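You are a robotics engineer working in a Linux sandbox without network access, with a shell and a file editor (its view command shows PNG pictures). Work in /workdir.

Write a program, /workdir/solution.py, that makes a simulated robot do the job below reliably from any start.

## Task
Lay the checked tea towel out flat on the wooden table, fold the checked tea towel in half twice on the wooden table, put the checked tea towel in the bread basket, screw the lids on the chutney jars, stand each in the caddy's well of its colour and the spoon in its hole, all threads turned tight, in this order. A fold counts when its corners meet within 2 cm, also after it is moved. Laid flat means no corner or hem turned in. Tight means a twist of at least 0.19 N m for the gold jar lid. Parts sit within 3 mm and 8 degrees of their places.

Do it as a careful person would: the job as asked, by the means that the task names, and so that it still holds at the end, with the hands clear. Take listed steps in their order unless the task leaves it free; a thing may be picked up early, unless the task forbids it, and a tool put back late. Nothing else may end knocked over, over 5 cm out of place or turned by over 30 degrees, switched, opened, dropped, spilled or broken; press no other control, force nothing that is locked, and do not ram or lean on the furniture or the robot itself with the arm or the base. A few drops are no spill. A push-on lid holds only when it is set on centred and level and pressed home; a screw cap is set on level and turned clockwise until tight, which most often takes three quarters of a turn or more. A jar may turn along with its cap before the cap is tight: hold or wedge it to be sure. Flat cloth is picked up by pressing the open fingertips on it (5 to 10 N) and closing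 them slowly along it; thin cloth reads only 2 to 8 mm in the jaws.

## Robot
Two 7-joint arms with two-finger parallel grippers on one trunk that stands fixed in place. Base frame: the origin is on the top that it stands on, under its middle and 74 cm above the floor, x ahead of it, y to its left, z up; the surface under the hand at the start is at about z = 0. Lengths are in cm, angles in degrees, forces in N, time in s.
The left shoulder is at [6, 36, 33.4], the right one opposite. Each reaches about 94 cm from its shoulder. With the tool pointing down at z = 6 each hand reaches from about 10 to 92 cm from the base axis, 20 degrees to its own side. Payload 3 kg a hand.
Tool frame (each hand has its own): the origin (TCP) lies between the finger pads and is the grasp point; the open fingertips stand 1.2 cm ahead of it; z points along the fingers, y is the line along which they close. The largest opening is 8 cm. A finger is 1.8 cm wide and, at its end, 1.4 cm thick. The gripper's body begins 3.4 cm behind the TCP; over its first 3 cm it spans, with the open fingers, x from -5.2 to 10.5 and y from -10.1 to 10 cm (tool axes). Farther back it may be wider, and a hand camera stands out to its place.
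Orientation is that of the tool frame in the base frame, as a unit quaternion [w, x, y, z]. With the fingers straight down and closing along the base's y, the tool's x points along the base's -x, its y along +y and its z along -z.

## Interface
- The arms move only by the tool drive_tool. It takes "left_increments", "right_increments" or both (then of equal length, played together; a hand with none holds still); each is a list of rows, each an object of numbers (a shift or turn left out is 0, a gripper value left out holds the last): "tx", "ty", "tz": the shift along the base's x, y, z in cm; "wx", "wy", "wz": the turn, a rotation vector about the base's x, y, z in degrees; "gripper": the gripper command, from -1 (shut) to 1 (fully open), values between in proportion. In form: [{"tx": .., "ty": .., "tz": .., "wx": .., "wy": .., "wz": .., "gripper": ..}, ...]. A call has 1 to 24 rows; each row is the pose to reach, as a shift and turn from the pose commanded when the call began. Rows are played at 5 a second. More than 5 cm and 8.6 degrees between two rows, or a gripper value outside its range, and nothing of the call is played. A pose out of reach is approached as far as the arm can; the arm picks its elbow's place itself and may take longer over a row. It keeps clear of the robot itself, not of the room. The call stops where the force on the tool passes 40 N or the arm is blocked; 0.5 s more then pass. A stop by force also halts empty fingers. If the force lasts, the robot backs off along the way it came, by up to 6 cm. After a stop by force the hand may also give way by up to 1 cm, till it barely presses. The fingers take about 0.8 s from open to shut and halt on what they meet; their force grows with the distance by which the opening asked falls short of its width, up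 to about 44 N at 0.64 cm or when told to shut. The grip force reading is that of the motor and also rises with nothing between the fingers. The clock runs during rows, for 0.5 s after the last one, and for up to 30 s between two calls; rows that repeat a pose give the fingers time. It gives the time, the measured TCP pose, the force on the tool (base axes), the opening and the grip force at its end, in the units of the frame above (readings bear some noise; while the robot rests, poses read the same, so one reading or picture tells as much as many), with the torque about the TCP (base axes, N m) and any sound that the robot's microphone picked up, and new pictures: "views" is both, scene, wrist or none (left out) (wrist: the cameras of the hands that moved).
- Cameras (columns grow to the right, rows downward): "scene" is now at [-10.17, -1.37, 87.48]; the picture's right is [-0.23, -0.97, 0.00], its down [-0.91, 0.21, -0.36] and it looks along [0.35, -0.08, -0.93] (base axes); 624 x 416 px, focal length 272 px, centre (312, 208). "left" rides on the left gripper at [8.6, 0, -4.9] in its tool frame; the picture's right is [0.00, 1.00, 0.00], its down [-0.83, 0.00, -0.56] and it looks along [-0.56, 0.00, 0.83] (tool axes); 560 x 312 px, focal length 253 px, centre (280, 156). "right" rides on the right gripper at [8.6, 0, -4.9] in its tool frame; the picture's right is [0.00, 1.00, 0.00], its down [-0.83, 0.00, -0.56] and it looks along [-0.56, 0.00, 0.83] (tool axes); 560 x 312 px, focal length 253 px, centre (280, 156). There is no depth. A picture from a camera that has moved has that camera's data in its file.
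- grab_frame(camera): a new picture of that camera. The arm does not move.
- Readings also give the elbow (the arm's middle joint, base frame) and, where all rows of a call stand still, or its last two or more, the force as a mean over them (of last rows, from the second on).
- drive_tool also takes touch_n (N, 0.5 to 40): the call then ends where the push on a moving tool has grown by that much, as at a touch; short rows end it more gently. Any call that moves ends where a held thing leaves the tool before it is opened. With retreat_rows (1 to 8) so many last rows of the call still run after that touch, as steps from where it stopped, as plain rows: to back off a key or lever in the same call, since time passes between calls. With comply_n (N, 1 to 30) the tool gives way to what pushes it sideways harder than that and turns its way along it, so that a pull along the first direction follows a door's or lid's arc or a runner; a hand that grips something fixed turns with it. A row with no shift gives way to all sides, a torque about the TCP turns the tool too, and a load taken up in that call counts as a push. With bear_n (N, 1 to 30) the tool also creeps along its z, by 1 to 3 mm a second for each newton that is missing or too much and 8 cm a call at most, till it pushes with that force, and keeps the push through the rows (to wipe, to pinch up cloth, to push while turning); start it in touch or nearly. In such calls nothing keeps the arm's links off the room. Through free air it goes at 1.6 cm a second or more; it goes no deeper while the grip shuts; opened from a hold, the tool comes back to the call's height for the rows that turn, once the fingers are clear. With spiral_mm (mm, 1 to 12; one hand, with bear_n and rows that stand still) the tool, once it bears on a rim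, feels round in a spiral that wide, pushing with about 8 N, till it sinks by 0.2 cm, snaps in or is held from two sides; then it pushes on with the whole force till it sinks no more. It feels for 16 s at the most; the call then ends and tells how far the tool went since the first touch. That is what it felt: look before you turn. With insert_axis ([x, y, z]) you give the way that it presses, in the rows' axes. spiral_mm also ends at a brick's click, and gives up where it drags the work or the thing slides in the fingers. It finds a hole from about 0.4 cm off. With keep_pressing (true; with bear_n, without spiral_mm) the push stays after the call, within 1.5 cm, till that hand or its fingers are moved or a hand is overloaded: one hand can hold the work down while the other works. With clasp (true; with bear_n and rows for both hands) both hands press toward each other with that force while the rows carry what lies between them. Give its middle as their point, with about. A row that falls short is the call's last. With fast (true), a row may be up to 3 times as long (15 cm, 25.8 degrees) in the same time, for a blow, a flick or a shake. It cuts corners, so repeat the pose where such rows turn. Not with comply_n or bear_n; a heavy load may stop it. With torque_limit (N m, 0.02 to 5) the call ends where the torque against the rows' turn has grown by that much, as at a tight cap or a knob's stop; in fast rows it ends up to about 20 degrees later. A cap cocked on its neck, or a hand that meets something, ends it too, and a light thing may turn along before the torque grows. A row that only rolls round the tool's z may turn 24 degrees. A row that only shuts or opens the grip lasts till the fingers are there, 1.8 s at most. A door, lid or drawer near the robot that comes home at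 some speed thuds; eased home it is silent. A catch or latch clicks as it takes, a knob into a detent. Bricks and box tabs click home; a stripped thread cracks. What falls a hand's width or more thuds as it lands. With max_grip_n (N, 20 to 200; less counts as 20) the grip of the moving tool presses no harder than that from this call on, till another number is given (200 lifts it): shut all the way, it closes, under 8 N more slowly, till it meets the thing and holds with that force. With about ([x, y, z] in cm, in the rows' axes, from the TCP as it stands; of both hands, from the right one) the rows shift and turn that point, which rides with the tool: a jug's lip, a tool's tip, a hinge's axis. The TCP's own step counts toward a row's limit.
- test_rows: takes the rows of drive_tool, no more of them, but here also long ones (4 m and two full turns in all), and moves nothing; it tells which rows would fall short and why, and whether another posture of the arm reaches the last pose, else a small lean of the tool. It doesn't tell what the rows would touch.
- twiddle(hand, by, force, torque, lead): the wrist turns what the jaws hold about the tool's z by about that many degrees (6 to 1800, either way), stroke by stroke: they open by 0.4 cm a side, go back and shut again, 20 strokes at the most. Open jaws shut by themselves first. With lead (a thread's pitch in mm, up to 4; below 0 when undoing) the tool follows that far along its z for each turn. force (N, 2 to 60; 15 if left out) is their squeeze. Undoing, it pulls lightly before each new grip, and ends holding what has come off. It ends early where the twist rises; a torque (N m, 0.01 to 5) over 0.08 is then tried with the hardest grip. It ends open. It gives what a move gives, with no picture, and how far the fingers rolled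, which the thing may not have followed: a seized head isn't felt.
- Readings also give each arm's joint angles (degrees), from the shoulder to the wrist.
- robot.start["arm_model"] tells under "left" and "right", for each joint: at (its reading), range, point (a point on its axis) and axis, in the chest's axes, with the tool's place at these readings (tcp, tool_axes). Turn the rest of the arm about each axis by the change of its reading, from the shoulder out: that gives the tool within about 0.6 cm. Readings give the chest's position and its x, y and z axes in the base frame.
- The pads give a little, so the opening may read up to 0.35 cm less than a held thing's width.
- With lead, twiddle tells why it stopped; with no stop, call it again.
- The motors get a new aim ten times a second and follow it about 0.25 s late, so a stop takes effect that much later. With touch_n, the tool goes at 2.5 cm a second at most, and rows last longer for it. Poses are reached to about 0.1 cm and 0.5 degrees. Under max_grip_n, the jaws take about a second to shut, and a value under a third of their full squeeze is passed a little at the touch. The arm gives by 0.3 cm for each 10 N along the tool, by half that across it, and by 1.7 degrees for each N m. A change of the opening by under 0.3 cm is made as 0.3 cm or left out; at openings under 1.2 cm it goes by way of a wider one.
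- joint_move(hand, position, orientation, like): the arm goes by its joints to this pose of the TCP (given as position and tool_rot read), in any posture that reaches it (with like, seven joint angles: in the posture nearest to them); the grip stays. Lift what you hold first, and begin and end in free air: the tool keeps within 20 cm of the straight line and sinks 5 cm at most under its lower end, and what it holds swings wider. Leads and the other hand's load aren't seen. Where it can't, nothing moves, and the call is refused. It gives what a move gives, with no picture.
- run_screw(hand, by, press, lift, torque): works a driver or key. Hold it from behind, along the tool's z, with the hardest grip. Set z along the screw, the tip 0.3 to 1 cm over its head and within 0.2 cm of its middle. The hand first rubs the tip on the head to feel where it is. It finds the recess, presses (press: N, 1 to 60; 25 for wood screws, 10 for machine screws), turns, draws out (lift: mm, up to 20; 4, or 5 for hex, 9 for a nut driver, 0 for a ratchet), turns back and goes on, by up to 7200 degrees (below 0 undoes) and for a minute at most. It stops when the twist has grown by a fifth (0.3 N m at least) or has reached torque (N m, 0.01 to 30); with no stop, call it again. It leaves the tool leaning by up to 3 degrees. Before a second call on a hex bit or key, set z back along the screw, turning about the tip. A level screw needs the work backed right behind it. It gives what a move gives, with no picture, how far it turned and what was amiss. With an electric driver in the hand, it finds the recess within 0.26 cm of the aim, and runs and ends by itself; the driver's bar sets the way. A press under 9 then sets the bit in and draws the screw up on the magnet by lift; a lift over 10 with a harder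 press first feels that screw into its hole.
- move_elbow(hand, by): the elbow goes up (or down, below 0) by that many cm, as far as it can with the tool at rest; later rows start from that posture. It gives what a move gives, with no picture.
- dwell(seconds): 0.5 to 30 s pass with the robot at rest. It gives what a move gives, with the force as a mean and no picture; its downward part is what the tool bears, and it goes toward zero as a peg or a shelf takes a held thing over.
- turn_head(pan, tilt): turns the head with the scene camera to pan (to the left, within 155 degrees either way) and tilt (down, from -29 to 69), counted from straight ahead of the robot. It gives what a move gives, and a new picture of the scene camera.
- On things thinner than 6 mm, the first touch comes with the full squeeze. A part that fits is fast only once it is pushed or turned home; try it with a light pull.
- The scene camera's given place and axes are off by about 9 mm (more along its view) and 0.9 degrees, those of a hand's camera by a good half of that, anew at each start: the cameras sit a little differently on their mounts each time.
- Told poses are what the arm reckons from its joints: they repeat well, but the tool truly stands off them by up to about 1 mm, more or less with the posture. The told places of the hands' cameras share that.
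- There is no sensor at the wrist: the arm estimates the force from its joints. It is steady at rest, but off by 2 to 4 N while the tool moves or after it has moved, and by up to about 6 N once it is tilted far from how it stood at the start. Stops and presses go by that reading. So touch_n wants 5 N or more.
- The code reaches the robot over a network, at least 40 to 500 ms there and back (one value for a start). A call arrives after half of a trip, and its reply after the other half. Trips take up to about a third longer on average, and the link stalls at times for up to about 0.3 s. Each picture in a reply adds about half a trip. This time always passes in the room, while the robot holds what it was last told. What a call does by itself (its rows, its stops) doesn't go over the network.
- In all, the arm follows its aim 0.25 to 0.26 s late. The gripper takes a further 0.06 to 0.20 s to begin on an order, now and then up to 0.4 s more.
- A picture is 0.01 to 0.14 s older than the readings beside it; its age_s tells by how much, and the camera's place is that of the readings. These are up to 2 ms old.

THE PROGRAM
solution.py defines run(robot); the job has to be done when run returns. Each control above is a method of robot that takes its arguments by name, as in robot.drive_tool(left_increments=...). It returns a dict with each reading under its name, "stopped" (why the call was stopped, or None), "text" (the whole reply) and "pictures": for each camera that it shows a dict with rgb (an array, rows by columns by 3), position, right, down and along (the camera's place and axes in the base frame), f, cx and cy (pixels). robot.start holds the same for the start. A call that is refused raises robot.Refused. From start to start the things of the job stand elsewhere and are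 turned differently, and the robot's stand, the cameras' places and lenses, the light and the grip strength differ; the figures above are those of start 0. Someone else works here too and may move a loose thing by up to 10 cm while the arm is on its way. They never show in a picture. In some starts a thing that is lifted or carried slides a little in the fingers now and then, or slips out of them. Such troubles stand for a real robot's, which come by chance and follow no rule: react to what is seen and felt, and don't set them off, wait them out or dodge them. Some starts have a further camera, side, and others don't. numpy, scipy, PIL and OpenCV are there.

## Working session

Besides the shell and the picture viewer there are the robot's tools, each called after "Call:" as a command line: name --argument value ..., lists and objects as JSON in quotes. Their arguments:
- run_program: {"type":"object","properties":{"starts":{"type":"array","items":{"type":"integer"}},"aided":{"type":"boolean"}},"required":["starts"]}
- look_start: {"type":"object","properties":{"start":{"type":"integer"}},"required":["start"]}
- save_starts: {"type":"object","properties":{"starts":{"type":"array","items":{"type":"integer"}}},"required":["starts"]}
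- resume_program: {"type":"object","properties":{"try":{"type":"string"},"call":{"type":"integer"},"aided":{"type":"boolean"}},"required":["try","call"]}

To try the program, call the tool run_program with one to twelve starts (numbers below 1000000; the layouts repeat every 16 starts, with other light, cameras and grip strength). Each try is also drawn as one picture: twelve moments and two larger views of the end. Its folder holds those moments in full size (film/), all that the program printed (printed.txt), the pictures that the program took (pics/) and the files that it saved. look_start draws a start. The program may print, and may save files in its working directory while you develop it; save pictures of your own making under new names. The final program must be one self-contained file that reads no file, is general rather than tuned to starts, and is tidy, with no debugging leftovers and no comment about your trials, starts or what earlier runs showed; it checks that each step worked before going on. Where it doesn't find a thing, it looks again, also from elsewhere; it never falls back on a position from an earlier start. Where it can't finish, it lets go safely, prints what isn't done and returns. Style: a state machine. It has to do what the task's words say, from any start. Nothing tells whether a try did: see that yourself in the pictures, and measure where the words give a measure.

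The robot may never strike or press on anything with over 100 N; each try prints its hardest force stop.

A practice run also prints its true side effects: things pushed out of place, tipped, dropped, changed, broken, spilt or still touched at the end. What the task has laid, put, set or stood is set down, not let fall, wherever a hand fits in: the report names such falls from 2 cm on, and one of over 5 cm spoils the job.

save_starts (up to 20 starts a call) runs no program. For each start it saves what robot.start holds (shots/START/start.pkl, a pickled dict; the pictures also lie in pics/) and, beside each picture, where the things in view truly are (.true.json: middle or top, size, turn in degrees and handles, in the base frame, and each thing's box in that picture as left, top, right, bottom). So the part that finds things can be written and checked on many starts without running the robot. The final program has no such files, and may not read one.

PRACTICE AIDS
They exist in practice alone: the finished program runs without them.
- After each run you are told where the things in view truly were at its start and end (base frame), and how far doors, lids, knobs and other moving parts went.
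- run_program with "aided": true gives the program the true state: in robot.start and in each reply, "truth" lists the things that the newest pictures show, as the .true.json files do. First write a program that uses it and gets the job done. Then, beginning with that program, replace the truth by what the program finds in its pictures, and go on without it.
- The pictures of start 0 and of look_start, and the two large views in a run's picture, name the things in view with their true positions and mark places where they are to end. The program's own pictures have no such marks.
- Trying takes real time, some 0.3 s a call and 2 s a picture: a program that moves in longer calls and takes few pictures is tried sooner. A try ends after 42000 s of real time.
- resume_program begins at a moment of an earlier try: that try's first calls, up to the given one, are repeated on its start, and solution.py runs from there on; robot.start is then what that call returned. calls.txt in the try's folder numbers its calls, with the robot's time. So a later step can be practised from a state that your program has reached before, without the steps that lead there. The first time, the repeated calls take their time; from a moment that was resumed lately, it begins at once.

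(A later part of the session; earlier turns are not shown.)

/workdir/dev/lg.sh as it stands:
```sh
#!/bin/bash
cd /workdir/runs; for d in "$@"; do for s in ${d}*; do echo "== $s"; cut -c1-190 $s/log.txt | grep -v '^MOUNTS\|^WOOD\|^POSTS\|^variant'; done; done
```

Call:
resume_program --try "079_start4" --call 163 --aided true

```text
start 4: the program ran to its end; ended at 439 s after 54 calls; force stops 0; side effects: none; picture: runs/080_start4/film.png
truly, at the start (base frame, cm): checked tea towel middle [22.6, -24.2, 1.8], its own corners [[19.6, -16.6, 0.1], [14.1, -22.2, 2.0], [29.0, -35.4, 0.3], [36.9, -20.6, 0.1]], 31% lying open; wooden table top [36.9, -26.2, 0.0], turned -90.0 degrees; bread basket top [20.5, -56.4, 0.5], turned -84.0 degrees; wooden caddy middle [23.6, 2.9, 1.2], turned -89.0 degrees; cilantro chutney jar middle [30.8, 17.1, 3.0], turned -97.0 degrees; tomato chutney jar middle [23.0, 18.1, 3.0], turned -97.0 degrees; chutney spoon middle [18.8, 15.4, 6.3], turned -97.0 degrees; gold jar lid middle [15.3, 19.1, 1.1], turned -97.0 degrees; gold jar lid middle [7.6, 20.1, 1.1], turned -97.0 degrees; leaflet middle [64.7, -18.5, 13.3], turned -90.0 degrees; bread basket middle [20.5, -56.4, 2.0], turned -84.0 degrees
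truly, at the end (base frame, cm): checked tea towel middle [49.0, 17.2, 1.1], its own corners [[49.7, 23.6, 0.1], [47.4, 24.1, 0.6], [47.8, 25.2, 0.3], [49.0, 24.8, 0.1]], 18% lying open; wooden table top [36.9, -26.2, 0.0], turned -90.0 degrees; wooden caddy middle [23.6, 2.9, 1.2], turned -89.0 degrees; cilantro chutney jar middle [30.8, 17.1, 3.0], turned -97.0 degrees; tomato chutney jar middle [23.0, 18.1, 3.0], turned -97.0 degrees; chutney spoon middle [18.8, 15.4, 6.3], turned -97.0 degrees; gold jar lid middle [15.3, 19.1, 1.1], turned -97.0 degrees; gold jar lid middle [7.6, 20.1, 1.1], turned -97.0 degrees; bread basket middle [20.5, -56.4, 2.0], turned -84.0 degrees
put_in_basket: the right hand fell short of [54.5, 25.2, 27.0, 90.0, 0.0, -20.0]
```

Call:
resume_program --try "079_start4" --call 163 --aided true

```text
start 4: the program ran to its end; ended at 456 s after 58 calls; force stops 0; side effects: none; picture: runs/081_start4/film.png
truly, at the start (base frame, cm): checked tea towel middle [22.6, -24.2, 1.8], its own corners [[19.6, -16.6, 0.1], [14.1, -22.2, 2.0], [29.0, -35.4, 0.3], [36.9, -20.6, 0.1]], 31% lying open; wooden table top [36.9, -26.2, 0.0], turned -90.0 degrees; bread basket top [20.5, -56.4, 0.5], turned -84.0 degrees; wooden caddy middle [23.6, 2.9, 1.2], turned -89.0 degrees; cilantro chutney jar middle [30.8, 17.1, 3.0], turned -97.0 degrees; tomato chutney jar middle [23.0, 18.1, 3.0], turned -97.0 degrees; chutney spoon middle [18.8, 15.4, 6.3], turned -97.0 degrees; gold jar lid middle [15.3, 19.1, 1.1], turned -97.0 degrees; gold jar lid middle [7.6, 20.1, 1.1], turned -97.0 degrees; leaflet middle [64.7, -18.5, 13.3], turned -90.0 degrees; bread basket middle [20.5, -56.4, 2.0], turned -84.0 degrees
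truly, at the end (base frame, cm): checked tea towel middle [21.9, -57.1, 1.0], its own corners [[12.7, -64.6, 1.7], [14.9, -65.6, 1.5], [13.5, -66.2, 0.7], [12.9, -65.3, 0.6]], 26% lying open; bread basket top [20.5, -56.4, 0.5], turned -84.0 degrees; wooden caddy middle [23.6, 2.9, 1.2], turned -89.0 degrees; cilantro chutney jar middle [30.8, 17.1, 3.0], turned -97.0 degrees; tomato chutney jar middle [23.0, 18.1, 3.0], turned -97.0 degrees; chutney spoon middle [18.8, 15.4, 6.3], turned -97.0 degrees; gold jar lid middle [15.3, 19.1, 1.1], turned -97.0 degrees; gold jar lid middle [7.6, 20.1, 1.1], turned -97.0 degrees; bread basket middle [20.5, -56.4, 2.0], turned -84.0 degrees
```

Call:
resume_program --try "079_start4" --call 186 --aided true

```text
start 4: the program ran to its end; ended at 450 s after 31 calls; force stops 0; side effects: none; picture: runs/082_start4/film.png
truly, at the start (base frame, cm): checked tea towel middle [22.6, -24.2, 1.8], its own corners [[19.6, -16.6, 0.1], [14.1, -22.2, 2.0], [29.0, -35.4, 0.3], [36.9, -20.6, 0.1]], 31% lying open; wooden table top [36.9, -26.2, 0.0], turned -90.0 degrees; bread basket top [20.5, -56.4, 0.5], turned -84.0 degrees; wooden caddy middle [23.6, 2.9, 1.2], turned -89.0 degrees; cilantro chutney jar middle [30.8, 17.1, 3.0], turned -97.0 degrees; tomato chutney jar middle [23.0, 18.1, 3.0], turned -97.0 degrees; chutney spoon middle [18.8, 15.4, 6.3], turned -97.0 degrees; gold jar lid middle [15.3, 19.1, 1.1], turned -97.0 degrees; gold jar lid middle [7.6, 20.1, 1.1], turned -97.0 degrees; leaflet middle [64.7, -18.5, 13.3], turned -90.0 degrees; bread basket middle [20.5, -56.4, 2.0], turned -84.0 degrees
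truly, at the end (base frame, cm): checked tea towel middle [21.1, -56.9, 1.2], its own corners [[12.1, -64.8, 1.6], [13.8, -64.5, 2.0], [12.3, -65.4, 1.0], [12.4, -65.9, 1.0]], 25% lying open; bread basket top [20.5, -56.4, 0.5], turned -84.0 degrees; wooden caddy middle [23.6, 2.9, 1.2], turned -89.0 degrees; cilantro chutney jar middle [30.8, 17.1, 3.0], turned -97.0 degrees; tomato chutney jar middle [23.0, 18.1, 3.0], turned -97.0 degrees; chutney spoon middle [18.8, 15.4, 6.3], turned -97.0 degrees; gold jar lid middle [15.3, 19.1, 1.1], turned -97.0 degrees; gold jar lid middle [7.6, 20.1, 1.1], turned -97.0 degrees; bread basket middle [20.5, -56.4, 2.0], turned -84.0 degrees
```

```bash
cd /workdir && dev/lg.sh 080 081 082
```

```text
== 080_start4
['079_start4', '2', '1', '163', '_wt(T,T.survey,T.survey,5)']
survey  321.2 call 163
   look l True [51.12 29.47] 16.0x39.5 y0.1 s0.90 e0.85 (42.9,49.0|0.89) (58.1,9.4|0.88) (59.0,49.3|0.85) 
         open 0.49 top 2.1 [[57.9,9.7,0.1],[58.4,9.5,0.3],[58.7,49.0,0.2],[58.5,49.3,0.1]] 
fold_again  323.4 call 166
   pinch r [44.42 29.01  0.08] w0.34
   w 0.43
   hang0 open 0.09 top 26.2 [[57.3,22.0,6.8],[57.8,21.4,7.5],[58.5,22.5,7.3],[57.9,23.0,6.6]] SPREAD 1.84
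   hang open 0.09 top 23.0 [[77.3,32.1,5.6],[78.2,32.2,6.8],[75.7,33.0,5.1],[75.7,33.7,5.5]] SPREAD 3.19
survey  384.5 call 188
   look l True [53.88 25.14] 20.0x16.1 y7.9 s0.53 e0.62 (43.2,31.8|0.87) (45.4,15.5|0.85) 
         open 0.25 top 3.1 [[63.2,32.5,1.0],[62.4,33.2,1.4],[61.7,34.2,0.4],[62.4,33.9,0.6]] SPREAD 2.35
put_in_basket  394.3 call 193
   basket (array([ 20.5, -56.5]), 7) ([20.5, -56.4], 6.0)
   pinch r [45.71 24.01 97.88] w0.34
SETBACK the right hand fell short of [54.5, 25.2, 27.0, 90.0, 0.0, -20.0]
recover  419.6 call 206
survey  427.4 call 211
   look l True [49.71 16.59] 14.3x16.5 y-0.7 s1.71 e0.77 (42.3,25.1|0.87) (42.9,7.9|0.70) (58.3,23.0|0.66) (55.2,8.0|0.61) 
         open 0.18 top 4.5 [[49.7,23.6,0.1],[47.4,24.1,0.6],[47.8,25.2,0.3],[49.0,24.8,0.1]] SPREAD 2.49
end call 217
== 081_start4
['079_start4', '2', '1', '163', 'P.update(low=2.0,lift=5.5,dz=.3,op=5,inset=3.9);_wt(T,T.survey,T.survey,5)']
survey  321.2 call 163
   look l True [51.15 29.47] 16.1x39.5 y0.1 s1.00 e0.85 (58.2,9.4|0.89) (42.9,49.0|0.88) (58.9,49.3|0.87) 
         open 0.49 top 2.1 [[57.9,9.7,0.1],[58.4,9.5,0.3],[58.7,49.0,0.2],[58.5,49.3,0.1]] 
fold_again  323.4 call 166
   pinch r [44.4  29.01  0.13] w0.64
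   w 0.46
   hang0 open 0.08 top 25.5 [[57.7,22.3,5.6],[57.9,21.4,6.1],[58.9,23.6,6.1],[58.6,23.8,5.4]] SPREAD 2.60
   hang open 0.08 top 22.4 [[76.3,32.3,4.2],[76.8,32.8,5.0],[73.6,33.2,4.0],[74.3,33.2,3.7]] SPREAD 3.38
survey  391.6 call 188
   look l True [54.82 24.93] 20.2x16.1 y4.7 s0.52 e0.69 (44.0,32.2|0.89) (45.6,16.0|0.87) (64.4,33.8|0.75) 
         open 0.26 top 2.9 [[64.4,33.0,0.7],[64.1,33.4,0.9],[63.3,33.8,0.3],[64.5,33.3,0.1]] SPREAD 1.42
put_in_basket  401.6 call 193
   basket (array([ 20.5, -56.5]), 6) ([20.5, -56.4], 6.0)
   pinch r [46.15 24.21 94.73] w0.32
   hang open 0.08 top 27.8 [[40.5,-47.9,7.9],[41.7,-49.6,10.2],[42.8,-46.2,7.6],[42.0,-47.1,7.8]] SPREAD 4.42
   basket None ([20.5, -56.4], 6.0)
check_basket  447.7 call 217
   basket (array([ 20.5, -56.5]), 6) ([20.5, -56.4], 6.0)
   BASKET [ 20.5 -56.5] 6 open 0.26 top 3.1 [[12.7,-64.6,1.7],[14.9,-65.6,1.5],[13.5,-66.2,0.7],[12.9,-65.3,0.6]] SPREAD 2.42
end call 221
== 082_start4
['079_start4', '3', '1', '186', '_wt(T,T.survey,T.survey,3)']
survey  387.4 call 186
   look l True [55.98 24.75] 20.2x16.2 y2.3 s0.80 e0.73 (46.5,16.1|0.88) (45.4,32.4|0.88) (65.8,33.2|0.81) 
         open 0.25 top 2.8 [[66.0,32.3,0.5],[65.4,33.1,0.9],[64.1,33.2,0.3],[65.4,32.8,0.1]] SPREAD 2.11
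put_in_basket  389.7 call 189
   basket (array([ 20.5, -56.5]), 6) ([20.5, -56.4], 6.0)
   pinch r [47.63 24.42 92.28] w0.29
   hang open 0.09 top 27.7 [[40.7,-50.6,7.7],[40.4,-50.7,9.7],[42.7,-46.6,7.1],[43.0,-49.4,7.7]] SPREAD 5.37
   basket None ([20.5, -56.4], 6.0)
check_basket  441.8 call 213
   basket (array([ 20.5, -56.5]), 6) ([20.5, -56.4], 6.0)
   BASKET [ 20.5 -56.5] 6 open 0.25 top 4.3 [[12.1,-64.8,1.6],[13.8,-64.5,2.0],[12.3,-65.4,1.0],[12.4,-65.9,1.0]] SPREAD 2.22
end call 217
```

```bash
cd /workdir; ls; wc -l src/*.py dev/*.py | tail -50
```

```text
__pycache__
dev
pics
runs
shots
solution.py
src
start0
summ.py
    17 dev/leaf.py
   113 dev/lib0.py
    11 dev/mont.py
     7 dev/montr.py
    10 dev/mv.py
     3 dev/r1.py
    20 dev/r2.py
    42 dev/r3.py
     5 dev/r4.py
     6 dev/r5.py
    12 dev/shelf.py
    16 dev/t1.py
    16 dev/t10.py
    30 dev/t11.py
    17 dev/t11lib.py
     9 dev/t12.py
    22 dev/t13.py
    18 dev/t14.py
    24 dev/t15.py
    26 dev/t16.py
    24 dev/t17.py
    31 dev/t18.py
    11 dev/t19.py
    18 dev/t2.py
     8 dev/t20.py
    12 dev/t21.py
    26 dev/t22.py
     8 dev/t22lib.py
    13 dev/t23.py
    14 dev/t24.py
    14 dev/t25.py
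    16 dev/t26.py
    22 dev/t27.py
    30 dev/t28.py
    21 dev/t29.py
    21 dev/t3.py
    30 dev/t4.py
    15 dev/t5.py
    32 dev/t6.py
    16 dev/t7.py
    13 dev/t8.py
    31 dev/t9.py
    15 dev/v1.py
    27 dev/v2.py
    16 dev/v3.py
    23 dev/v4.py
    15 dev/v5.py
    24 dev/v6.py
    11 dev/x1.py
  3078 total
```

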